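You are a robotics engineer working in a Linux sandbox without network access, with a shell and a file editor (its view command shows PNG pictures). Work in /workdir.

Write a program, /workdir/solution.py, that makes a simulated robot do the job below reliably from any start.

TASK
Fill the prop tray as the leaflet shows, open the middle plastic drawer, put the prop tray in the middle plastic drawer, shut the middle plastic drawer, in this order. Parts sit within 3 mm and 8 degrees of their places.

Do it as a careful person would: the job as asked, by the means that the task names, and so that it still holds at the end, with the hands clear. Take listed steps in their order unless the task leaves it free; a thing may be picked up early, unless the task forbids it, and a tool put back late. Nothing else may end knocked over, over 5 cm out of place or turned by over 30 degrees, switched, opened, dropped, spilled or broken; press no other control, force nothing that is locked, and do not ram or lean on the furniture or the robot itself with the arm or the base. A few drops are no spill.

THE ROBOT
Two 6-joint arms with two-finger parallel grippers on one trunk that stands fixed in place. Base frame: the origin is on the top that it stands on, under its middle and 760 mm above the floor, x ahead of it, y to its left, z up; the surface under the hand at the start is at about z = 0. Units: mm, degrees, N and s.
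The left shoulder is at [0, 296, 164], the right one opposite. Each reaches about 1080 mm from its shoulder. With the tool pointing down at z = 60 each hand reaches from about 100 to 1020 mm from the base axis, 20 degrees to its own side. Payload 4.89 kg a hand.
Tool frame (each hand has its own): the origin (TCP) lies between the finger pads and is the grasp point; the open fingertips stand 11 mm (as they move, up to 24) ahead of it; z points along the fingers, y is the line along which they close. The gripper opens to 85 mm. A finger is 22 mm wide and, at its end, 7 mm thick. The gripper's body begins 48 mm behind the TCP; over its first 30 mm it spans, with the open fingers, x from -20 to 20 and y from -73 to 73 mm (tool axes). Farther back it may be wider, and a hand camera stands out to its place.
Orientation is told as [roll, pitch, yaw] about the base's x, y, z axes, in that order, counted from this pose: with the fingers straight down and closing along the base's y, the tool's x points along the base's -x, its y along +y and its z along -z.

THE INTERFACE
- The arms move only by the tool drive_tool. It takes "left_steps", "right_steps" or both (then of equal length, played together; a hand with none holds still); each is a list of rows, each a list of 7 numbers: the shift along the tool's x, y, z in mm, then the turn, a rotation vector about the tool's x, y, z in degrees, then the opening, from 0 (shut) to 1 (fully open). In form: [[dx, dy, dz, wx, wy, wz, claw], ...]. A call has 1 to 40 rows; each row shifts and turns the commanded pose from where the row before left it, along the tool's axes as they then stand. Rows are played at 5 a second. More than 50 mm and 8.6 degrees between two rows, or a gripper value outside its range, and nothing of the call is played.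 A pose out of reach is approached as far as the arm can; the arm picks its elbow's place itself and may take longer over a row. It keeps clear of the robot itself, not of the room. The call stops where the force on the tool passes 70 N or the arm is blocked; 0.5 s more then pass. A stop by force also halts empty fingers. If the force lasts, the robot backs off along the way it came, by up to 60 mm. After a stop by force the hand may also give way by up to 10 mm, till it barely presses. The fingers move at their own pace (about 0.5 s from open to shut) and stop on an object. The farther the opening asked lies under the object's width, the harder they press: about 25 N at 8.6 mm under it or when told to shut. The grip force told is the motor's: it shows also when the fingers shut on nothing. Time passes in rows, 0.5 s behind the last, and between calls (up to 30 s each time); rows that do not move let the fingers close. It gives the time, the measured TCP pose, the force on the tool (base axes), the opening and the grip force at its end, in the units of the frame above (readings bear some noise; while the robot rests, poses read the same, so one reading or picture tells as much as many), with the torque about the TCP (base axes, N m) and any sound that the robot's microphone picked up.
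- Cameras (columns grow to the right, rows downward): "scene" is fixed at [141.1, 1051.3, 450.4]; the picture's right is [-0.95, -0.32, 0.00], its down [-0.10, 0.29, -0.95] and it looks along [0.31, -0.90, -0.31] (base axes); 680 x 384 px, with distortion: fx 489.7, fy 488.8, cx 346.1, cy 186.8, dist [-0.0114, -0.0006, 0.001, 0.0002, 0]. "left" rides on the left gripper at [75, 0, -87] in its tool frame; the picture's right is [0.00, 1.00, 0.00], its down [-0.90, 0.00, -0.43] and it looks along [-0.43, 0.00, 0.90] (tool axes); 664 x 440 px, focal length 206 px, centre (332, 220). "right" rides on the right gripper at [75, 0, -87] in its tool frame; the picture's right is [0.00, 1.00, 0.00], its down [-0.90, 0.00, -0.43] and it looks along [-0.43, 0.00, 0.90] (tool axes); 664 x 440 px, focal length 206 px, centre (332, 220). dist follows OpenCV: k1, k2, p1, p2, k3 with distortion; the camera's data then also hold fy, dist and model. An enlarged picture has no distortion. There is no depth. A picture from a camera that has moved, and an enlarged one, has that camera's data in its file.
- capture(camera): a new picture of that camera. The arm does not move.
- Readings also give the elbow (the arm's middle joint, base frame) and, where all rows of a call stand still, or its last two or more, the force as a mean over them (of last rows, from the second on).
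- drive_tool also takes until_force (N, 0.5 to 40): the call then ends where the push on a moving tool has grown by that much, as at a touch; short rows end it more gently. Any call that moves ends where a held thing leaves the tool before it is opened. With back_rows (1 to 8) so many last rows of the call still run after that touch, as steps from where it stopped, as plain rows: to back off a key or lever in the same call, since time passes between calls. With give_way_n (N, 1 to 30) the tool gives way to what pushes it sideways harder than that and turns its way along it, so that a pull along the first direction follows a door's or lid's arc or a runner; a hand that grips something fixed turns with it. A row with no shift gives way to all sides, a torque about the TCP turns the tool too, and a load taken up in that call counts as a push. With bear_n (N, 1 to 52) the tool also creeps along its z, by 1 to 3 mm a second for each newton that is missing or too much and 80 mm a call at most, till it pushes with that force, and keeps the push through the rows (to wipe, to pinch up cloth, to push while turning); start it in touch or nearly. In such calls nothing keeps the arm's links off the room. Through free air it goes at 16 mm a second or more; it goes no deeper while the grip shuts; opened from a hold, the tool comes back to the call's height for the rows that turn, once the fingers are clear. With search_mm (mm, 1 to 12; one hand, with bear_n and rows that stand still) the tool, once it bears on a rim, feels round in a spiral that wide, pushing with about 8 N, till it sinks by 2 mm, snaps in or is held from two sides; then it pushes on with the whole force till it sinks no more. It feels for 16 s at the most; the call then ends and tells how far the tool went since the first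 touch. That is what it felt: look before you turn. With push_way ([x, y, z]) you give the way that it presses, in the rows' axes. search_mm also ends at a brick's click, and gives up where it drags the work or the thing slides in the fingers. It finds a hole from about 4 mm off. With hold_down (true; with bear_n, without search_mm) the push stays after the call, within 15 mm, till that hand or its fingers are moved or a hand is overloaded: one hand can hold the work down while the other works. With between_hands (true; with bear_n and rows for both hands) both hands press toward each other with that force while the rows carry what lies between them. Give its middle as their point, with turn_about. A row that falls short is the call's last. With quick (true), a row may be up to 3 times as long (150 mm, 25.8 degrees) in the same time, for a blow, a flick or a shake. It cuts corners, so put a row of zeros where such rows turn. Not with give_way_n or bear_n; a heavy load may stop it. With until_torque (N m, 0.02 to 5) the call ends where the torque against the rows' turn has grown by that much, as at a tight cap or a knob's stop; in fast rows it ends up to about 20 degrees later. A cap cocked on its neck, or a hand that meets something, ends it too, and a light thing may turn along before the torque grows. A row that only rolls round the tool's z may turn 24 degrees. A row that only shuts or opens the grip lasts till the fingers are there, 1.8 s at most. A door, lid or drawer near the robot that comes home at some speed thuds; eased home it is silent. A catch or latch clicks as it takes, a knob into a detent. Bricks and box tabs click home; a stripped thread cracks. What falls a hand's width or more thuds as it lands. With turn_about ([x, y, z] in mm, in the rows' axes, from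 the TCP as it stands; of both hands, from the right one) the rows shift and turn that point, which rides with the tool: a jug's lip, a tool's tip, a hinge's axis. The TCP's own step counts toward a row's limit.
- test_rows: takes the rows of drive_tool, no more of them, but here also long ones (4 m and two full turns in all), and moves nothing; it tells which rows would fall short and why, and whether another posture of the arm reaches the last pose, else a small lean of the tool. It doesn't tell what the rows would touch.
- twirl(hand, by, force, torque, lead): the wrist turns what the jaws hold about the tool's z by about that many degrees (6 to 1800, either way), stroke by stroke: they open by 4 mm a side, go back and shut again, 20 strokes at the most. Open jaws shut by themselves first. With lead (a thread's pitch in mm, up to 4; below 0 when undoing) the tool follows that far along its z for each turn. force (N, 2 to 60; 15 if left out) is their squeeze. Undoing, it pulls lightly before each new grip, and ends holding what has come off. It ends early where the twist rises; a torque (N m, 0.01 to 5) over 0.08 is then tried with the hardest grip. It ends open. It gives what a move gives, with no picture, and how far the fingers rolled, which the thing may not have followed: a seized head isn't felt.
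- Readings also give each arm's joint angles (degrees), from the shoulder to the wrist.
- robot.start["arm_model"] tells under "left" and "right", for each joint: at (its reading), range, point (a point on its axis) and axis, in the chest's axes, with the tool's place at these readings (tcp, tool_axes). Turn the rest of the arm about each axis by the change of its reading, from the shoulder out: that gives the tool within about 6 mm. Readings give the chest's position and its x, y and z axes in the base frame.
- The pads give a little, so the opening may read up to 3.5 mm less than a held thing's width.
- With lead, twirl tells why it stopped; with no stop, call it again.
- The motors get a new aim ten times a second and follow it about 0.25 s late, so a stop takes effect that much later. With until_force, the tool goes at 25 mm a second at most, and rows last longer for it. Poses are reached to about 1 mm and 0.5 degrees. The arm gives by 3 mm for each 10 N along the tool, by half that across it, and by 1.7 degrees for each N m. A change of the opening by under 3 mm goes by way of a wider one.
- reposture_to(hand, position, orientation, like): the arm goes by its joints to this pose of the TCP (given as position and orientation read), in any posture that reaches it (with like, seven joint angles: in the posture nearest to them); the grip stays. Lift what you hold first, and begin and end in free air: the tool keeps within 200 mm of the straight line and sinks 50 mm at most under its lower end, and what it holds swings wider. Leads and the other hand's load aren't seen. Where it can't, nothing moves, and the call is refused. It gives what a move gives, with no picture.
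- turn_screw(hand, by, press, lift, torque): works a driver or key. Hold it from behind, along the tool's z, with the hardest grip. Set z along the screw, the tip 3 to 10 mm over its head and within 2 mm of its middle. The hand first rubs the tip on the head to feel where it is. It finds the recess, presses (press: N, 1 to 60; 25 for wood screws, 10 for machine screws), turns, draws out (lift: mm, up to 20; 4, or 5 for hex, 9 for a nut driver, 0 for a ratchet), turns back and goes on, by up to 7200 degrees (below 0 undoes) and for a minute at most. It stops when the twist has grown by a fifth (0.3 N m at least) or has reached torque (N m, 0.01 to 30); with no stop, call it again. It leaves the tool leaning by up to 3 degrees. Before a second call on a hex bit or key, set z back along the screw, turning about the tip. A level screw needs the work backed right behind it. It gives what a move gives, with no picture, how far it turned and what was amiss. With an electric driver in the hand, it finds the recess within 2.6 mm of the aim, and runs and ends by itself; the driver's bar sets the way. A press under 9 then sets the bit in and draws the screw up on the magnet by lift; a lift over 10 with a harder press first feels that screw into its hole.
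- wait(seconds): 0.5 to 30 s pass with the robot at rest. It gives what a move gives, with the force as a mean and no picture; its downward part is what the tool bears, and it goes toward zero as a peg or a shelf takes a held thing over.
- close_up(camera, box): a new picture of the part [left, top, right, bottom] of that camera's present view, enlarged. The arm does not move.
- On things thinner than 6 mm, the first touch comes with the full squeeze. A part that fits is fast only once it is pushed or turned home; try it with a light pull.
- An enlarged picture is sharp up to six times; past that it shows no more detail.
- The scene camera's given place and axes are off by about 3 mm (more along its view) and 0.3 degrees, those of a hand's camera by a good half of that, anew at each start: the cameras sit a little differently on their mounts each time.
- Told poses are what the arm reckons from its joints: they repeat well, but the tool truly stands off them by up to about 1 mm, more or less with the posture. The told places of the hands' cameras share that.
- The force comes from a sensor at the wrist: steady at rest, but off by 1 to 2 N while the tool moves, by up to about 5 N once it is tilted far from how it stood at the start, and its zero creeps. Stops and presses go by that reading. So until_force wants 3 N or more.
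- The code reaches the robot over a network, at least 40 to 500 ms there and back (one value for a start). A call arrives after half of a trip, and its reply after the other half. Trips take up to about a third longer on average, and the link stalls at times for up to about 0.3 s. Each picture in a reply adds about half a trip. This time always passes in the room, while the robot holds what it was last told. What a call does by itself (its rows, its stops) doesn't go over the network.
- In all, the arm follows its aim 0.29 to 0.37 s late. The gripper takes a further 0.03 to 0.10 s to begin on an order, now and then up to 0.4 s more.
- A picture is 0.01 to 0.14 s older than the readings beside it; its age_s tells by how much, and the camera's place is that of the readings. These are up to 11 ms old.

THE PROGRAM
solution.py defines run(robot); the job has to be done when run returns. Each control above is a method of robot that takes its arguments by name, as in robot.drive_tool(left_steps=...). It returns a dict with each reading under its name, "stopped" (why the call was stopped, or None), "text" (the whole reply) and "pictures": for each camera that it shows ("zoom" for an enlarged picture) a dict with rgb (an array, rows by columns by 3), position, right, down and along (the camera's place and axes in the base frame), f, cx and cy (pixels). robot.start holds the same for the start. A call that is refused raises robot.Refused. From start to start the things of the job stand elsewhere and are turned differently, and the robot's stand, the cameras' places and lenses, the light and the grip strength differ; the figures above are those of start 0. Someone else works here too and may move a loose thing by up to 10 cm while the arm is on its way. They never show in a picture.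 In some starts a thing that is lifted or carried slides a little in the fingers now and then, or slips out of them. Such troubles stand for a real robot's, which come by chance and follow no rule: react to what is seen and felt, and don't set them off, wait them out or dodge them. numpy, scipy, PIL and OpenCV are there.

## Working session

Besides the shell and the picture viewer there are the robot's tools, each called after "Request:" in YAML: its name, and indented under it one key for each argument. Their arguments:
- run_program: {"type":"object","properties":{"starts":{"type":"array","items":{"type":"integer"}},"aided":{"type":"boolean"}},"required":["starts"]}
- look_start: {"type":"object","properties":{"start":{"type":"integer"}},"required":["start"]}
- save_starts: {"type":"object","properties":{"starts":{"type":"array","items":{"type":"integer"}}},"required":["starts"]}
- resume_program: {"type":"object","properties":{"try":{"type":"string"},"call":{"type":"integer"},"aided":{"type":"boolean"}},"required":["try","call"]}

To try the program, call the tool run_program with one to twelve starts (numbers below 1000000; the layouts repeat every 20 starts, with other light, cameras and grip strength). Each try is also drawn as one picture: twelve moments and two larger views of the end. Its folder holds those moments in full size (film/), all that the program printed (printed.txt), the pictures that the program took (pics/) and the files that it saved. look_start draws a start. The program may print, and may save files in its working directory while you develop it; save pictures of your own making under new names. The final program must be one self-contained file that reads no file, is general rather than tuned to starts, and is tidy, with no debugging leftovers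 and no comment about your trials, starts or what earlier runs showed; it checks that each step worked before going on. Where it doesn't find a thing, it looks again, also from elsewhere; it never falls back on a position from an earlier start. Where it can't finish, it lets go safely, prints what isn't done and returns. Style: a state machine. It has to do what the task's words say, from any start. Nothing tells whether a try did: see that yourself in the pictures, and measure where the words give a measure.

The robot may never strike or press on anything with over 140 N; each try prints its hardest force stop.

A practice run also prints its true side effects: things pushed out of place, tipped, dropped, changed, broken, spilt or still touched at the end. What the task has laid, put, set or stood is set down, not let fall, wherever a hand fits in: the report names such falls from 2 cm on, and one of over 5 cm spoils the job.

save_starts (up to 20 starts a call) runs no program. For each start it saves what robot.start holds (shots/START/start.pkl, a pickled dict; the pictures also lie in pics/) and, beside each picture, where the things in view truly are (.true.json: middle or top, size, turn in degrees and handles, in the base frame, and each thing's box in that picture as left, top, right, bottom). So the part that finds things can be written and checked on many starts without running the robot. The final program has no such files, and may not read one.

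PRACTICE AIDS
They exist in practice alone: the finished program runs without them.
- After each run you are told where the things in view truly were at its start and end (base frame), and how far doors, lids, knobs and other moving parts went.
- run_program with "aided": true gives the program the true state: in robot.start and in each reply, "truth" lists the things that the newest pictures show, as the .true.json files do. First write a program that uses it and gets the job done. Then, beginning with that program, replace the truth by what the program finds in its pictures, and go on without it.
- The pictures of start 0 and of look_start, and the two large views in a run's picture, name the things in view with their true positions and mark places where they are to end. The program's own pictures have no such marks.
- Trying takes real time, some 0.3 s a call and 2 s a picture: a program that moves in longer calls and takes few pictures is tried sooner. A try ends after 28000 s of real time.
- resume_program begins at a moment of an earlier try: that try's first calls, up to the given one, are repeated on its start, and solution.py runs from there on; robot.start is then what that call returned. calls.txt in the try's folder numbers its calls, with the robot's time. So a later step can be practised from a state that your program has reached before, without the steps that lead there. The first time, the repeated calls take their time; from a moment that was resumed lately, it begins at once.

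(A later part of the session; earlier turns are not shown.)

View /workdir/runs/057_start2008/film.png

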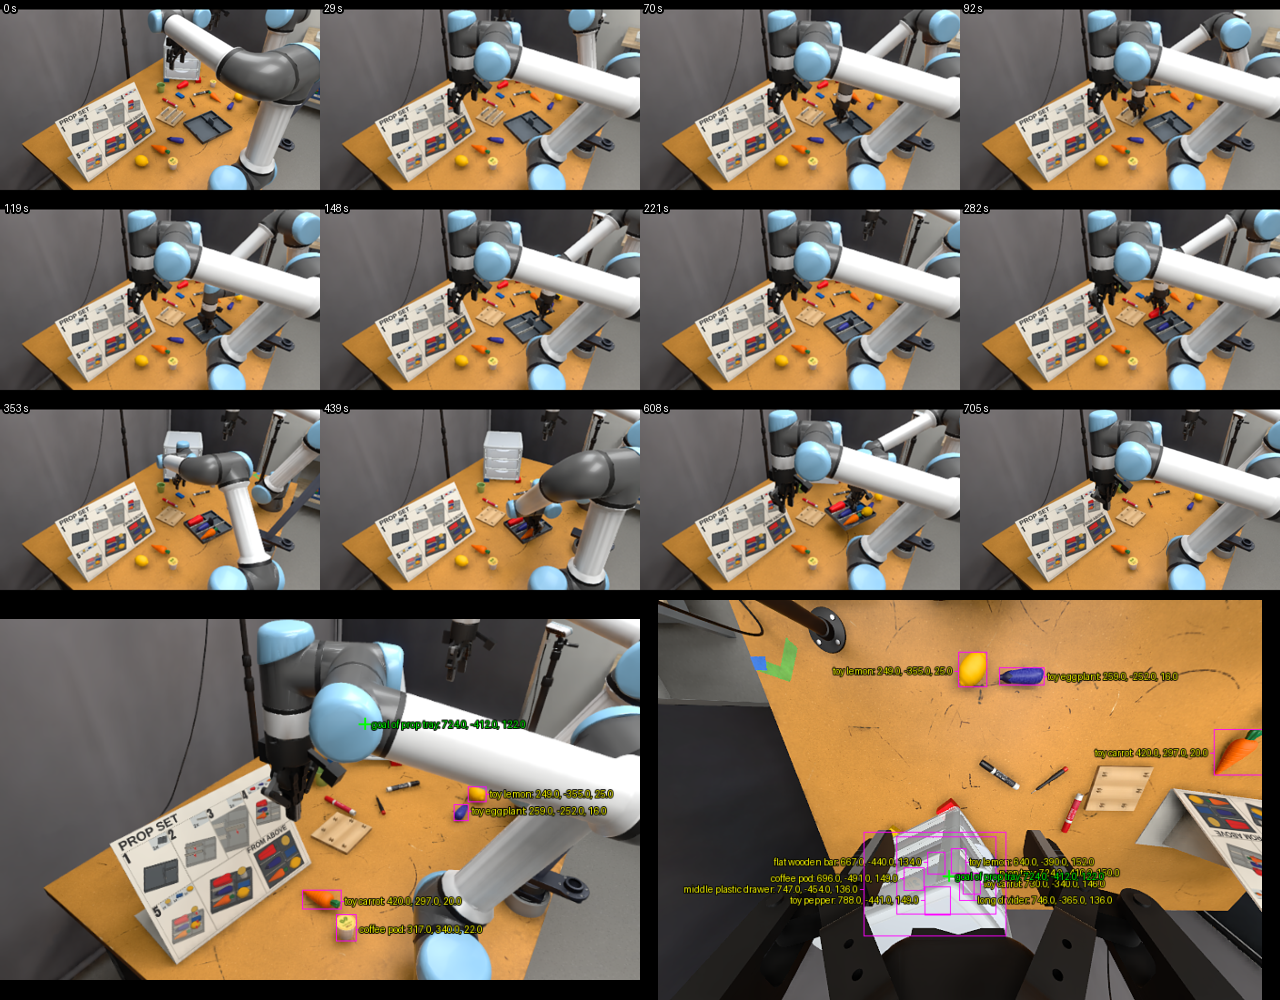

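```bash
cd /workdir && grep -n -i "left the tool\|stopped" runs/057_start2008/calls.txt | head; sed -n 1,140p runs/057_start2008/calls.txt | cut -c1-170; ls runs/057_start2008/pics | wc -l
```

```text
1 3.6 s drive_tool
2 6.6 s drive_tool
3 9.3 s drive_tool
4 9.6 s close_up
5 10.2 s capture
6 13.1 s drive_tool
7 13.4 s capture
8 16.8 s drive_tool
9 19.1 s drive_tool
10 19.4 s close_up
11 19.9 s capture
12 22.9 s drive_tool
13 23.2 s capture
14 28.6 s drive_tool
15 28.9 s capture
16 39.5 s drive_tool
17 39.8 s close_up
18 45.1 s drive_tool
19 45.4 s close_up
20 47.3 s drive_tool
21 50.3 s drive_tool
22 51.8 s drive_tool
23 53.1 s drive_tool
24 54.8 s drive_tool
25 57.6 s drive_tool
26 58.0 s close_up
27 60.1 s drive_tool
28 60.4 s close_up
29 62.2 s drive_tool
30 63.7 s drive_tool
31 65.0 s drive_tool
32 67.0 s drive_tool
33 68.3 s drive_tool
34 69.6 s drive_tool
35 71.5 s drive_tool
36 74.8 s drive_tool
37 76.9 s drive_tool
38 79.5 s drive_tool
39 81.2 s drive_tool
40 83.3 s drive_tool
41 83.6 s close_up
42 87.3 s drive_tool
43 87.6 s close_up
44 89.5 s drive_tool
45 92.4 s drive_tool
46 93.9 s drive_tool
47 95.2 s drive_tool
48 97.0 s drive_tool
49 99.5 s drive_tool
50 99.8 s close_up
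51 102.0 s drive_tool
52 102.3 s close_up
53 104.1 s drive_tool
54 105.6 s drive_tool
55 107.0 s drive_tool
56 108.9 s drive_tool
57 110.2 s drive_tool
58 111.5 s drive_tool
59 113.4 s drive_tool
60 116.8 s drive_tool
61 118.7 s drive_tool
62 121.2 s drive_tool
63 123.2 s drive_tool
64 125.3 s drive_tool
65 125.6 s close_up
66 129.4 s drive_tool
67 129.7 s close_up
68 131.9 s drive_tool
69 134.9 s drive_tool
70 136.4 s drive_tool
71 137.7 s drive_tool
72 139.4 s drive_tool
73 142.3 s drive_tool
74 142.7 s close_up
75 145.6 s drive_tool
76 145.9 s close_up
77 147.6 s drive_tool
78 149.2 s drive_tool
79 150.5 s drive_tool
80 152.4 s drive_tool
81 153.7 s drive_tool
82 155.0 s drive_tool
83 156.9 s drive_tool
84 160.7 s drive_tool
85 162.4 s drive_tool
86 164.9 s drive_tool
87 166.8 s drive_tool
88 169.1 s drive_tool
89 169.4 s close_up
90 175.1 s drive_tool
91 175.4 s close_up
92 177.4 s drive_tool
93 180.6 s drive_tool
94 182.1 s drive_tool
95 183.6 s drive_tool
96 185.5 s drive_tool
97 194.4 s drive_tool
98 195.7 s drive_tool
99 196.0 s close_up
100 198.5 s drive_tool
101 198.8 s close_up
102 201.4 s drive_tool
103 203.1 s drive_tool
104 205.6 s drive_tool
105 206.9 s drive_tool
106 208.6 s drive_tool
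107 211.2 s drive_tool
108 212.7 s drive_tool
109 214.8 s drive_tool
110 215.2 s close_up
111 220.9 s drive_tool
112 228.1 s drive_tool
113 228.4 s close_up
114 230.3 s drive_tool
115 233.9 s drive_tool
116 235.4 s drive_tool
117 236.7 s drive_tool
118 238.6 s drive_tool
119 241.4 s drive_tool
120 244.3 s drive_tool
121 250.2 s drive_tool
122 251.6 s drive_tool
123 253.1 s drive_tool
124 255.6 s drive_tool
125 261.7 s drive_tool
126 266.1 s drive_tool
127 266.4 s close_up
128 268.3 s drive_tool
129 271.2 s drive_tool
130 273.3 s drive_tool
131 274.7 s drive_tool
132 276.4 s drive_tool
133 279.1 s drive_tool
134 279.4 s close_up
135 282.1 s drive_tool
136 282.5 s close_up
137 285.0 s drive_tool
138 286.7 s drive_tool
139 289.2 s drive_tool
140 290.5 s drive_tool
122
```

```bash
cd /workdir && sed -n 140,260p runs/057_start2008/calls.txt | tr '\n' ';' ; echo; ls runs/057_start2008/pics | grep png | tr '\n' ' '
```

```text
140 290.5 s drive_tool;141 292.0 s drive_tool;142 294.5 s drive_tool;143 296.3 s drive_tool;144 298.4 s drive_tool;145 298.7 s close_up;146 303.1 s drive_tool;147 303.4 s close_up;148 305.4 s drive_tool;149 308.5 s drive_tool;150 310.2 s drive_tool;151 311.6 s drive_tool;152 313.3 s drive_tool;153 317.2 s drive_tool;154 317.5 s close_up;155 320.2 s drive_tool;156 320.5 s close_up;157 323.1 s drive_tool;158 324.8 s drive_tool;159 327.3 s drive_tool;160 328.6 s drive_tool;161 330.1 s drive_tool;162 332.7 s drive_tool;163 334.4 s drive_tool;164 336.5 s drive_tool;165 336.8 s close_up;166 342.2 s drive_tool;167 343.7 s drive_tool;168 350.2 s drive_tool;169 350.6 s close_up;170 352.6 s drive_tool;171 355.9 s drive_tool;172 357.4 s drive_tool;173 358.7 s drive_tool;174 360.6 s drive_tool;175 363.3 s drive_tool;176 364.8 s drive_tool;177 367.5 s drive_tool;178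 369.4 s drive_tool;179 372.0 s drive_tool;180 372.3 s close_up;181 375.4 s drive_tool;182 375.6 s close_up;183 378.2 s drive_tool;184 378.5 s close_up;185 381.0 s drive_tool;186 381.3 s close_up;187 393.9 s drive_tool;188 394.2 s close_up;189 396.1 s drive_tool;190 399.4 s drive_tool;191 401.6 s drive_tool;192 402.9 s drive_tool;193 404.8 s drive_tool;194 408.3 s drive_tool;195 408.6 s close_up;196 411.6 s drive_tool;197 411.9 s close_up;198 414.2 s drive_tool;199 415.9 s drive_tool;200 418.4 s drive_tool;201 419.7 s drive_tool;202 421.2 s drive_tool;203 423.8 s drive_tool;204 425.5 s drive_tool;205 427.8 s drive_tool;206 428.1 s close_up;207 430.2 s drive_tool;208 432.4 s drive_tool;209 434.9 s drive_tool;210 437.0 s drive_tool;211 438.7 s drive_tool;212 440.2 s drive_tool;213 441.3 s drive_tool;214 443.1 s drive_tool;215 444.6 s drive_tool;216 447.1 s drive_tool;217 448.6 s drive_tool;218 450.7 s drive_tool;219 451.0 s close_up;220 456.9 s drive_tool;221 460.4 s drive_tool;222 460.7 s close_up;223 462.7 s drive_tool;224 465.6 s drive_tool;225 467.8 s drive_tool;226 469.1 s drive_tool;227 470.8 s drive_tool;228 475.4 s drive_tool;229 475.7 s close_up;230 478.6 s drive_tool;231 478.9 s close_up;232 481.7 s drive_tool;233 483.4 s drive_tool;234 485.9 s drive_tool;235 487.2 s drive_tool;236 488.8 s drive_tool;237 491.3 s drive_tool;238 493.0 s drive_tool;239 495.4 s drive_tool;240 495.7 s close_up;241 500.9 s drive_tool;242 504.0 s drive_tool;243 504.3 s close_up;244 506.4 s drive_tool;245 509.3 s drive_tool;246 511.4 s drive_tool;247 512.9 s drive_tool;248 514.6 s drive_tool;249 518.4 s drive_tool;250 518.7 s close_up;251 521.6 s drive_tool;252 521.9 s close_up;253 524.8 s drive_tool;254 526.5 s drive_tool;255 529.0 s drive_tool;256 530.4 s drive_tool;257 531.9 s drive_tool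;258 534.4 s drive_tool;259 535.9 s drive_tool;260 538.2 s drive_tool;
000_left.png 000_right.png 000_scene.png 005_zoom.png 006_left.png 009_left.png 013_zoom.png 014_right.png 016_right.png 019_right.png 022_zoom.png 025_zoom.png 034_zoom.png 036_zoom.png 053_zoom.png 056_zoom.png 065_zoom.png 067_zoom.png 084_zoom.png 086_zoom.png 095_zoom.png 097_zoom.png 113_zoom.png 115_zoom.png 125_zoom.png 127_zoom.png 137_zoom.png 141_zoom.png 158_zoom.png 165_zoom.png 168_zoom.png 178_zoom.png 180_zoom.png 188_zoom.png 190_zoom.png 200_zoom.png 204_zoom.png 217_zoom.png 219_zoom.png 221_zoom.png 223_zoom.png 226_zoom.png 233_zoom.png 235_zoom.png 245_zoom.png 259_zoom.png 262_zoom.png 270_zoom.png 272_zoom.png 282_zoom.png 285_zoom.png 293_zoom.png 295_zoom.png 304_zoom.png 308_right.png 321_right.png 323_zoom.png 334_right.png 343_zoom.png 355_right.png 356_zoom.png 
```

```bash
cd /workdir && sed -n 1,520p src/50_job.py
```

```text
# ---------------------------------------------------------------- the job

CELL_WIDTH = 54.6                 # between two dividers
CRAMPED = 3.0                     # the least room that a hand needs by the tray
TRAVEL = 205.0                    # how far the drawer is pulled out
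PULL_POINT = shift(-2, 0, 185.7)  # in the cabinet's frame, with the drawer shut
PUSH_POINT = shift(-5, 0, 179)    # likewise
TRAY_STOWED = shift(120, 0, 122)  # likewise

REST = {"left": flat(380, 430, 0, 400) @ DOWN, "right": flat(400, -380, 0, 400) @ DOWN}
LOOKOUTS = (((340, 240, 0), (560, 215, 0)),  # rounds of x, y to the hand's own side, and twist
            ((420, 130, -45), (620, 300, 40)),
            ((400, 420, 45), (660, 110, -70)))
PATIENCE = 60  # states that may pass without progress, and again after each of three tries to stow the tray


class State(Enum):
    SURVEY = auto()
    INSPECT = auto()
    PICK = auto()
    PLACE = auto()
    ADJUST = auto()
    ROLL_BACK = auto()
    OPEN = auto()
    STOW = auto()
    SHUT = auto()
    RECOVER = auto()
    SEARCH = auto()
    DRAW_OUT = auto()
    SLIDE_CLEAR = auto()
    HAND_OVER = auto()
    UNLOAD = auto()
    MOVE_TRAY = auto()
    SET_ASIDE = auto()
    WITHDRAW = auto()
    END = auto()


@dataclass
class Grasp:
    hand: str
    kind: Kind
    thing: np.ndarray     # the thing's pose before it is taken
    tool: np.ndarray      # the tool's pose in the thing's frame
    width: float          # the thing's width between the fingers
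    gap: float            # their opening on the way in
    direct: bool = False  # whether the thing can go to its place in this grasp

    @property
    def load(self):
        """The thing as balls in the tool's frame."""
        radius = max(self.kind.size[1:]) / 2
        reach = max(self.kind.size[0] / 2 - radius + 5, 0)
        return moved(inverse(self.tool), balls(box(np.linspace(-reach, reach, 5), (0,), (0,)), radius))


def bounds(kind, pose, margin):
    return apply(pose, block(*(np.array(kind.size) + 2 * margin)))


def amiss(miss, distance, angle):
    return length(miss[:2, 3]) > distance or abs(yaw_of(miss)) > angle


def nearest_turn(kind, pose, like):
    """Of the poses in which a thing looks the same, the one that is turned most like another."""
    return pose @ turn(z=round(yaw_of(inverse(pose) @ like) / kind.period) * kind.period)


def width_across(kind, spin):
    return kind.size[0] if spin % 180 == 90 else kind.width


def tool_on(kind, spin, slide=0.0, pitch=0.0, roll=0.0, higher=0.0):
    """A tool's pose in the frame of the thing that it holds.  Held higher, the bar is taken by a corner."""
    up, back = (0, higher) if kind is BAR else (higher, 0)
    return (shift(kind.grip_x + slide, 0, up) @ turn(z=spin) @ turn(x=roll) @ turn(y=pitch) @ DOWN
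            @ shift(z=-back - kind.grip_z - tip_reach(width_across(kind, spin))))


def tool_on_tab(spin):
    """A tool's pose in the frame of the tray that it holds."""
    return shift(23, 0, 30) @ turn(z=spin) @ DOWN @ shift(z=-tip_reach(6))


def tips_on(kind, tool):
    """The tool at the height at which its shut fingertips lie on top of the thing."""
    return at_height(tool, kind.size[2] / 2 + tip_reach(0))


def holds_on(kind):
    """The ways to hold a thing, the plainest first: pitch, roll, spin, slide along it and extra height."""
    if kind in STRIPS:
        end = kind.size[0] / 2 - 11
        slides = (20, -20, end, -end) if kind is TOPPLED[SHORT] else (0, end / 2, -end / 2, end, -end)
        return itertools.product((0,), (0,), (0, 180), slides, (0, 7.5) if kind in DIVIDERS else (0,))
    pitches = (0, -20, 20, -35, 35, -50, 50)
    if kind in (BAR, TOPPLED[BAR]):
        holds = itertools.product(pitches, range(0, 360, 90), (0, -16, 16, -26, 26), (0, 8))
        return ((pitch, 0, spin, slide, higher) for pitch, spin, slide, higher in holds
                if not (spin % 180 and slide) and (kind is not BAR or not higher or (spin % 180 and abs(pitch) > 30)))
    if kind is TOPPLED[POD]:  # from the side of its lid, so that it can be stood up
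        return ((pitch * (1 - spin // 90), 0, spin, 0, higher)
                for pitch, spin, higher in itertools.product((35, 45, 55, 25), (0, 180), (0, 5, 9)))
    rolls, spins = ((0,), range(0, 360, 30)) if kind is POD else ((0, -15, 15, -30, 30), (0, 180))
    return itertools.product(pitches, rolls, spins, (0,), (0, 6))


def backed_off(pose, height=100.0):
    """The pose on the tool's own axis from which it comes in."""
    return pose @ shift(z=min((height - pose[2, 3]) / min(pose[2, 2], -0.3), 0))


def sloped(slope):
    """The tool pointing along x and so far below level, with its camera on top."""
    return turn(y=slope - 90) @ DOWN @ turn(z=180)


def finger_skin(gap):
    """Points on the outside of the fingers and their links, in the tool's frame."""
    half, tip = gap / 2, tip_reach(gap)
    side = np.vstack([box((-12, 0, 12), (half + 3, half + 9), (tip,)),
                      box((-11, 11), (half + 15,), (tip - 9, tip - 26)),
                      box((-14, 0, 14), (half + 22, half + 34), (tip - 41,)),
                      box((-12, 12), (half + 40,), (tip - 54,))])
    return np.vstack([side, side * (1, -1, 1)])


class Job:
    """The state machine.  Each state is a method that returns the next state, or raises Trouble."""

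    def __init__(self, robot):
        self.rig, self.scene = Rig(robot), Scene()
        self.hand = "right"  # the hand at work
        self.place = None    # the place that is being filled
        self.grasp = None    # how its part is held
        self.lost = {}       # place: the spot near which its part was last seen or felt
        self.stray = None    # the form and pose of such a part, once it is found
        self.missed = []     # tool poses at which taking or laying down a part has failed
        self.nudges = dict.fromkeys(LEAFLET, 0)
        self.visits = dict.fromkeys(State, 0)  # since the last progress
        self.failed = None                     # the state that has failed last
        self.stowed = self.shut = False

    def run(self, state=State.SURVEY):
        steps = {State.SURVEY: self.survey, State.INSPECT: self.inspect, State.PICK: self.pick,
                 State.PLACE: self.put_in_place, State.ADJUST: self.adjust, State.ROLL_BACK: self.roll_back,
                 State.OPEN: self.open_drawer, State.STOW: self.stow, State.SHUT: self.shut_drawer,
                 State.RECOVER: self.recover, State.SEARCH: self.search, State.DRAW_OUT: self.draw_out,
                 State.SLIDE_CLEAR: self.slide_clear, State.HAND_OVER: self.hand_over,
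                 State.UNLOAD: self.unload, State.MOVE_TRAY: self.move_tray, State.SET_ASIDE: self.set_aside,
                 State.WITHDRAW: self.withdraw}
        progress = 0
        while state is not State.END:
            if len(self.scene.filled) + self.stowed > progress:
                progress, self.visits = len(self.scene.filled) + self.stowed, dict.fromkeys(State, 0)
            patience = PATIENCE * (1 + min(self.visits[State.STOW], 3))
            if sum(self.visits.values()) > patience + 10 * (self.grasp is not None or state is State.RECOVER):
                state = State.WITHDRAW
            self.visits[state] += 1
            print("   state", state.name)
            try:
                state = steps[state]()
            except Exception as trouble:  # also a refused call: whatever it is, the hands must get clear
                print(f"{state.name}: {str(trouble).split(';')[0]}")
                self.failed, state = state, State.END if state is State.WITHDRAW else State.RECOVER
        self.report()

    def report(self):
        filled = self.scene.filled
        undone = [f"the {place.kind.name} is not in its place" for place in LEAFLET
                  if place not in filled or amiss(filled[place], 3, 8)]
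        if not self.stowed:
            undone.append("the tray is not in the drawer")
        if self.scene.drawer_out and not self.shut:
            undone.append("the drawer is not shut")
        print("Not done: " + "; ".join(undone) if undone else "The job is done.")

    # ---- moving about

    def room(self, hand, gap=None, load=NO_LOAD, without=(), other_at=None):
        rig, other = self.rig, OTHER[hand]
        pose = rig.pose(other) if other_at is None else other_at
        posture = rig.arms[other].posture(pose)
        other_arm = np.vstack([moved(pose, hand_balls(rig.gap(other))), posture[0] if posture else NO_LOAD])
        solids = [solid for name, solid in self.scene.furniture().items() if name not in without]
        return Room(rig.arms[hand], other_arm, solids, rig.gap(hand) if gap is None else gap, load)

    def free_room(self, hand, gap, **options):
        """The room that a hand has once the other one rests."""
        return self.room(hand, gap, other_at=REST[OTHER[hand]], **options)

    def can_bring(self, hand, goal, gap=FULL_GAP):
        return self.free_room(hand, gap).route(self.rig.pose(hand), goal) is not None

    def handier(self, thing, tool):
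        """Of a tool's pose on a thing and its half turn, the one that the hand at work takes more easily."""
        above, now = shift(z=62) @ thing, self.rig.pose(self.hand)
        return min((tool, tool @ turn(z=180)),
                   key=lambda tool: (not self.can_bring(self.hand, above @ tool, 40), askew(above @ tool, now)))

    def travel(self, hand, goal, load=NO_LOAD):
        floor = 340.0 if self.scene.cabinet is None or self.scene.leaflet is None else CLUTTER_TOP
        path = self.room(hand, load=load).route(self.rig.aim[hand], goal, floor)
        if path is None:
            raise Trouble(f"no way for the {hand} hand")
        self.expect_free(self.rig.follow(hand, path))

    def park(self, hand):
        if apart(self.rig.pose(hand), REST[hand]) > 10:
            self.travel(hand, REST[hand])

    def bring(self, hand, goal, gap=FULL_GAP):
        """Take an empty hand to a pose, with the other one out of its way."""
        self.park(OTHER[hand])
        self.hand = hand
        if self.rig.opening[hand] != gap:
            self.rig.grip(hand, gap)
        self.travel(hand, goal)

    def turn_wrist(self, hand, flipped):
        """Flip the wrist or flip it back, high over the table and with the tool pointing across the arm."""
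        side = SIDE[hand]
        ends = {False: flat(520, 100 * side, 0, 420) @ turn(x=-40 * side) @ DOWN,
                True: flat(580, 60 * side, -55 * side, 480) @ sloped(10)}
        if self.rig.arms[hand].flipped != flipped:
            self.bring(hand, ends[not flipped])
            self.rig.reposture(hand, ends[flipped], flipped)
        if self.rig.arms[hand].flipped != flipped:
            raise Trouble("the wrist has not turned over")

    def bring_camera(self, poses):
        """Bring either hand to the first of these poses that there is room for."""
        for pose, hand in itertools.product(poses, (self.hand, OTHER[self.hand])):
            if self.free_room(hand, FULL_GAP).allows([pose]) and self.can_bring(hand, pose):
                return self.bring(hand, pose)
        raise Trouble("no camera can be brought to look")

    def hover(self, points, twists):
        """Bring a camera over the first point that there is room for, with the TCP at that height."""
        self.bring_camera([shift(*point) @ turn(z=twist) @ shift(MOUNT[0, 3]) @ DOWN
                           for point in points for twist in twists])

    @staticmethod
    def expect_free(stopped):
        if stopped:
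            raise Trouble(stopped)

    def expect_held(self):
        if not self.rig.holds(self.hand):
            raise Trouble(f"the {self.grasp.kind.name} has slipped out")

    def feel_to(self, goal, step=5.0, force=5.0):
        """Move in a straight line where nothing should be in the way."""
        self.expect_free(self.rig.move(self.hand, goal, step, until_force=force))

    def come_down(self, pose, heights):
        """Go down to a pose in stages: each makes up for what the arm lagged behind in the one before."""
        for height in heights:
            self.feel_to(shift(z=height) @ pose)

    def touch_down(self, pose, force=4.0):
        """Lower the fingertips until they press on something.  Returns how far over the pose they meet it."""
        self.rig.move(self.hand, shift(z=2) @ pose, 5, until_force=6)
        self.rig.rest(self.hand, 8, bear_n=force)
        return (self.rig.pose(self.hand) - pose)[2, 3]

    def set_down(self, pose, wider=3.3):
        """Lower what is held the last bit, until it rests; ease the grip, let go and draw back."""
        rig, hand = self.rig, self.hand
        if rig.move(hand, shift(z=0.3) @ pose, 1.2, until_force=3):
            rig.move(hand, shift(z=0.8) @ rig.aim[hand])
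        print("   set", (rig.pose(hand) - pose)[:3, 3])
        if rig.opening[hand] < rig.gap(hand) - 8:
            rig.grip(hand, rig.gap(hand) - 3.5)
        self.let_go(wider)

    def let_go(self, wider):
        rig, hand = self.rig, self.hand
        rig.grip(hand, max(rig.gap(hand) + wider, 12))
        self.grasp = None
        self.expect_free(rig.move(hand, rig.aim[hand] @ shift(z=-50), 7))

    def drag(self, start, end):
        """Slide a flat thing along under the shut fingertips, where they cannot get round it."""
        rig, hand = self.rig, self.hand
        self.bring(hand, start @ shift(z=-60), 0)
        if self.touch_down(start) > 4:
            raise Trouble("something is in the way of the fingertips")
        rig.move(hand, at_height(end, rig.aim[hand][2, 3]), 1 + apart(start, end) / 25, bear_n=5)
        self.expect_free(rig.move(hand, shift(z=6) @ rig.aim[hand], 2))
        self.expect_free(rig.move(hand, rig.aim[hand] @ shift(z=-55)))

    # ---- looking round

    def survey(self):
        """Look over the whole table; where that has not helped, also from elsewhere."""
        scene, rounds, views = self.scene, self.visits[State.SURVEY], []
        for hand in sorted(HANDS, key=lambda hand: abs(self.rig.pose(hand)[1, 3])):
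            self.park(hand)
        for hand, (x, y, twist) in itertools.product(HANDS, LOOKOUTS[0] + LOOKOUTS[1 + rounds % 2] * (rounds > 1)):
            self.bring(hand, flat(x, SIDE[hand] * y, SIDE[hand] * twist, 400) @ DOWN)
            views.append(self.rig.look(hand))
        scene.views = views
        if scene.cabinet is None or scene.leaflet is None:
            scene.cabinet, scene.leaflet = find_cabinet(views), find_leaflet(views)
            if scene.cabinet is None or scene.leaflet is None:
                raise Trouble("the cabinet or the leaflet is not to be seen")
            scene.cabinet = find_cabinet([*views, self.look_down_front()])
        rack, tray = find_rack(views), find_tray(views, scene.tray if scene.filled else None)
        if rack is None or tray is None or scene.cabinet is None:
            raise Trouble("the rack, the tray or the cabinet is not to be seen")
        scene.rack, scene.tray = rack, tray
        wanted = {place.kind for place in LEAFLET if place not in scene.filled}
        screens = [*scene.screens(), apply(tray, box((-106, 106), (-88, 88), (0, 45)))]
        scene.stock = {kind: find_toys(views, kind, screens) for kind in wanted if kind not in DIVIDERS}
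        if wanted.intersection(DIVIDERS):
            self.hover([rack[:3, 3] + 300 * UP], (0, 45, -45))
            found = find_dividers(self.rig.look(self.hand, apply(rack, box((-75, 75), (-70, 70), (0, 35)))), rack)
            scene.stock.update({kind: [pose for other, pose in found if other is kind] for kind in DIVIDERS})
        return State.INSPECT

    def look_down_front(self):
        self.hover(apply(self.scene.cabinet, [(HANDLE[:, 0].min(), 0, 375)]),
                   yaw_of(self.scene.cabinet) + np.array([0, 30, -30, 60, -60, 180]))
        return self.rig.look(self.hand)

    def locate_cabinet(self):
        scene = self.scene
        drawer = apply(scene.cabinet, box((-scene.drawer_out, 20), (-122, 122), (184,)))
        fit = fit_outline([self.look_down_front()], CABINET_BODY, "white", scene.cabinet, reach=25,
                          hidden=[drawer] if scene.drawer_out > 15 else [])
        print("   cabinet", np.round([*(inverse(scene.cabinet) @ fit.pose)[:2, 3], yaw_of(inverse(scene.cabinet) @ fit.pose), fit.support], 2))
        if fit.support < 0.45:
            raise Trouble("the cabinet is not made out")
        scene.cabinet = fit.pose

    def over_tray(self, twist):
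        """The tool's pose from which its camera sees the whole rim."""
        return shift(*self.scene.tray[:3, 3]) @ turn(z=twist) @ shift(45, 0, 160) @ DOWN

    def tall_toys(self, tray):
        return [apply(tray @ place.pose, 1.1 * place.kind.points)
                for place in (*self.scene.filled, self.place) if place.kind.size[2] > 35]

    def locate_tray(self, hidden=()):
        """Look at the tray from over it, and follow it if it has been moved."""
        scene = self.scene
        for _ in range(3):
            view = self.rig.look(self.hand, apply(scene.tray, box((-115, 115), (-97, 97), (0, 30))))
            fit = fit_tray([view], scene.tray, [*hidden, *self.tall_toys(scene.tray), apply(scene.cabinet, TOP_HANDLE)])
            print("   tray", np.round([*(inverse(scene.tray) @ fit.pose)[:2, 3], yaw_of(inverse(scene.tray) @ fit.pose), fit.support, fit.seen], 2))
            if fit.support > 0.55:
                scene.tray = fit.pose
                return view
            found = None if self.stowed else find_tray([self.rig.look(self.hand)], scene.tray)
            if found is None:
                break
            scene.tray = found
            self.travel(self.hand, self.over_tray(lean_and_twist(self.rig.pose(self.hand))[1]))
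        raise Trouble("the tray is not where it was")

    def go_over_tray(self):
        twist = yaw_of(self.scene.cabinet) if self.stowed else lean_and_twist(self.rig.pose(self.hand))[1]
        for hand, extra in itertools.product((self.hand, OTHER[self.hand]), (0, 180, 90, -90)):
            if self.can_bring(hand, self.over_tray(twist + extra)):
                return self.bring(hand, self.over_tray(twist + extra))
        raise Trouble("no camera can be brought over the tray")

    def inspect(self):
        """See how the parts lie in the tray."""
        scene = self.scene
        if not scene.filled and not self.lost:
            return self.go_on()
        self.go_over_tray()
        view = self.locate_tray()
        hidden = [apply(scene.tray, TAB_BODY), apply(scene.cabinet, TOP_HANDLE)]
        for place in sorted(scene.filled, key=LEAFLET.index, reverse=True):
            target = scene.tray @ place.pose
            if place.kind in DIVIDERS:
                fit = fit_divider([view], place.kind, target, slack=(0.5, 3, 0, 0, 0, 2))
            else:
                fit = fit_part([view], place.kind, target, reach=12, hidden=hidden)
            miss = inverse(target) @ fit.pose
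            print("   sits", place.kind.name, np.round([*miss[:2, 3], yaw_of(miss), fit.support], 2))
            astray = (length(miss[:2, 3]) > 2 if place.kind in DIVIDERS else
                      place.kind is LEMON and not self.stowed and is_cocked(view, place.kind, fit, hidden))
            if fit.support > 0.45 and not astray:
                scene.filled[place] = miss
            else:
                del scene.filled[place]
                self.lost[place] = target[:3, 3]
        return self.go_on()

    def next_task(self):
        """The state that is due and its place: what lies amiss in the tray comes first, then the leaflet's order."""
        scene = self.scene
        unfilled = [] if self.stowed else scene.unfilled()
        for place, spot in self.lost.items():
            if place in unfilled and lies_over(scene.tray, spot, 106, 88):
                return State.SEARCH, place
        for place, miss in scene.filled.items():
            allowed = 2.6 if self.nudges[place] > 2 else 2.3 if scene.drawer_out else 1.8
            if amiss(miss, allowed, 2.5 * allowed) and self.nudges[place] < 8 and place.kind not in DIVIDERS:
                in_reach = not self.stowed or place.y == 0  # in the drawer, open fingers fit the middle row alone
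                if place.kind in (EGGPLANT, CARROT, LEMON) and abs(miss[1, 3]) > (7 if in_reach else 1.5):
                    return State.ROLL_BACK, place
                if in_reach:
                    return State.ADJUST, place
        for place in unfilled[:1]:
            if place.kind in DIVIDERS and (toy := scene.in_the_way(place.kind, scene.tray @ place.pose)):
                return State.UNLOAD, toy
            return State.SEARCH if place in self.lost else State.PICK, place
        return State.SHUT if self.stowed else State.STOW if scene.drawer_out > TRAVEL - 10 else State.OPEN, LEAFLET[-1]

    def go_on(self):
        state, self.place = self.next_task()
        return state

    def is_due(self):
        return self.next_task() == (State.PICK, self.place)

    # ---- filling the tray

    def placings(self, room, tool):
        """The poses in the tray's frame in which a part that is held so can be put in its place."""
        poses = [self.place.pose @ turn(z=extra) for extra in range(0, 360, max(self.place.kind.period, 30))]
        ends = [(pose, self.scene.tray @ pose @ tool) for pose in poses if abs((pose @ tool)[0, 0]) > 0.95]
        return [pose for pose, end in ends if room.allows([end, backed_off(end)], 0)]

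    def elbow_room(self, tray):
        """The least room that the better hand has at any empty place, if the tray stands so."""
        places = [(place.kind, tray @ place.pose) for place in self.scene.unfilled()]
        return min(max(self.free_room(hand, kind.width + 6).clearance(pose @ tool_on(kind, spin))
                       for hand in HANDS for spin in (0, 180)) for kind, pose in places)

    def way_to_tray(self, grasp, start):
        """The shortest route over the tray with a part, and its pose in the tray; None if there is none."""
        room = self.free_room(grasp.hand, grasp.width, load=grasp.load)
        for extra in (0, 30, -30):
            ways = [(room.route(start, self.over_tray(lean_and_twist(self.scene.tray @ pose @ grasp.tool)[1] + extra)),
                     pose) for pose in self.placings(room, grasp.tool)]
            if any(route for route, _ in ways):
                return min((way for way in ways if way[0]), key=lambda way: len(way[0]))
        return None

    def grasps(self, kind, thing):
        """Ways to take a thing, each with its cost."""
        room_for = functools.cache(self.free_room)
        fittings = [solid for solid in self.scene.fittings() if solid.distances(thing[None, :3, 3])[0] > 0]
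        taken = apply(thing, 1.1 * kind.body)
        for (pitch, roll, spin, slide, higher), play in itertools.product(holds_on(kind), (20, 10, 6)):
            tool, width = tool_on(kind, spin, slide, pitch, roll, higher), width_across(kind, spin)
            pose, gap = thing @ tool, width + play
            hands = [hand for hand in HANDS if room_for(hand, gap).allows([pose], 5, 0)
                     and room_for(hand, FULL_GAP).allows([backed_off(pose), backed_off(pose, 140)], 5)]
            fingers = np.vstack([hand_balls(gap), hand_balls(width)])
            if not hands or (aside := leeway(fittings, fingers, [pose, pose @ shift(z=-10)])) < 1.5:
                continue
            again = sum(apart(pose, old) < 6 and askew(pose, old) < 12 for old in self.missed)
            crowding = self.scene.crowding(apply(pose, finger_skin(gap)), taken)
            cost = ((18 + play) * crowding + 150 * again + 20 - play + 15 * max(0, 3 - aside)
                    + abs(pitch) + 2 * abs(roll) + abs(slide) + 5 * higher)
            for hand in hands:
                room = room_for(hand, gap)
                direct = (kind is self.place.kind and pitch == roll == slide == 0
                          and bool(self.placings(room_for(hand, width + 6), tool)))
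                yield (cost + 100 * (not direct) + 2 * max(0, 25 - room.clearance(pose)) + 8 * (hand != self.hand)
                       + abs(length(pose[:2, 3] - room.arm.base[:2]) - 480) / 20,
                       Grasp(hand, kind, thing, tool, width, gap, direct))

    def choose_grasp(self, parts):
        """The best way to take any of these parts (form and pose), or None."""
        options = []
        for rank, (kind, thing) in enumerate(parts):
            spare = any(apart(thing, pose) < 30 for pose in self.scene.spares)
            for cost, grasp in self.grasps(kind, thing):
                if grasp.tool[2, 2] > -0.99 and any(option[0] < 100 for option in options):
                    break
                options.append((cost + 15 * rank + 1000 * spare, grasp))
        for cost, grasp in sorted(options, key=lambda option: option[0])[:40]:
            pose = grasp.thing @ grasp.tool
            if self.can_bring(grasp.hand, backed_off(pose)) and (
                    not grasp.direct or self.way_to_tray(grasp, backed_off(pose, 110))):
                print("   grasp", grasp.kind.name, grasp.hand, round(cost), grasp.direct, grasp.gap, np.round(grasp.thing[:3, 3]), np.round(grasp.tool[:3, 3]))
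                return grasp
        return None

    def sight(self, kind, thing):
        """Where the thing under the hand is now, or None."""
        view, screens = self.rig.look(self.hand, bounds(kind, thing, 20)), self.scene.screens()
        near = [] if self.stray or kind in STRIPS else [
            pose for pose in find_toys([view], kind, screens) if apart(pose, thing) < 60]
        if kind in DIVIDERS:
            fit = fit_divider([view], kind, thing, reach=6)
        else:
            fit = fit_part([view], kind, near[0] if near else thing, hidden=screens[:2])
        print("   sight", np.round([*(inverse(thing) @ fit.pose)[:2, 3], yaw_of(inverse(thing) @ fit.pose), fit.support], 2))
        return nearest_turn(kind, fit.pose, thing) if near or fit.support > 0.65 else None

    def pick(self):
        rig, scene = self.rig, self.scene
        if self.stray and scene.under_cabinet(apply(self.stray[1], self.stray[0].points)):
            return State.DRAW_OUT
        if self.elbow_room(scene.tray) < CRAMPED:
            return State.MOVE_TRAY
        stock = scene.stock.setdefault(self.place.kind, [])
        grasp = self.choose_grasp([self.stray] if self.stray else [(self.place.kind, pose) for pose in stock])
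        if grasp is None:
            if self.stray:
                return State.SLIDE_CLEAR
            haunts = [*stock, scene.cabinet, scene.tray, scene.rack]
            self.lost[self.place] = haunts[self.visits[State.SEARCH] % len(haunts)][:3, 3]
            raise Trouble(f"no {self.place.kind.name} is in sight and in reach")
        hand, kind = grasp.hand, grasp.kind
        stock[:] = [pose for pose in stock if apart(pose, grasp.thing) > 10]
        if kind not in STRIPS:
            scene.spares += stock
        self.bring(hand, backed_off(grasp.thing @ grasp.tool))
        thing = self.sight(kind, grasp.thing)
```

```bash
cd /workdir && python3 - <<'EOF'
from PIL import Image, ImageDraw
ns=['204','217','219','221','223','226','233']
ims=[Image.open(f'runs/057_start2008/pics/{n}_zoom.png').convert('RGB') for n in ns]+[Image.open('runs/057_start2008/pics/019_right.png').convert('RGB'),Image.open('runs/057_start2008/pics/308_right.png').convert('RGB')]
W,H=440,330
o=Image.new('RGB',(W*3,H*3))
for i,im in enumerate(ims):
    im.thumbnail((W,H)); o.paste(im,(i%3*W,i//3*H)); ImageDraw.Draw(o).text((i%3*W+4,i//3*H+4),(ns+['019r','308r'])[i],fill='white')
o.save('v/a.png')
EOF
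```

```text
(no output)
```

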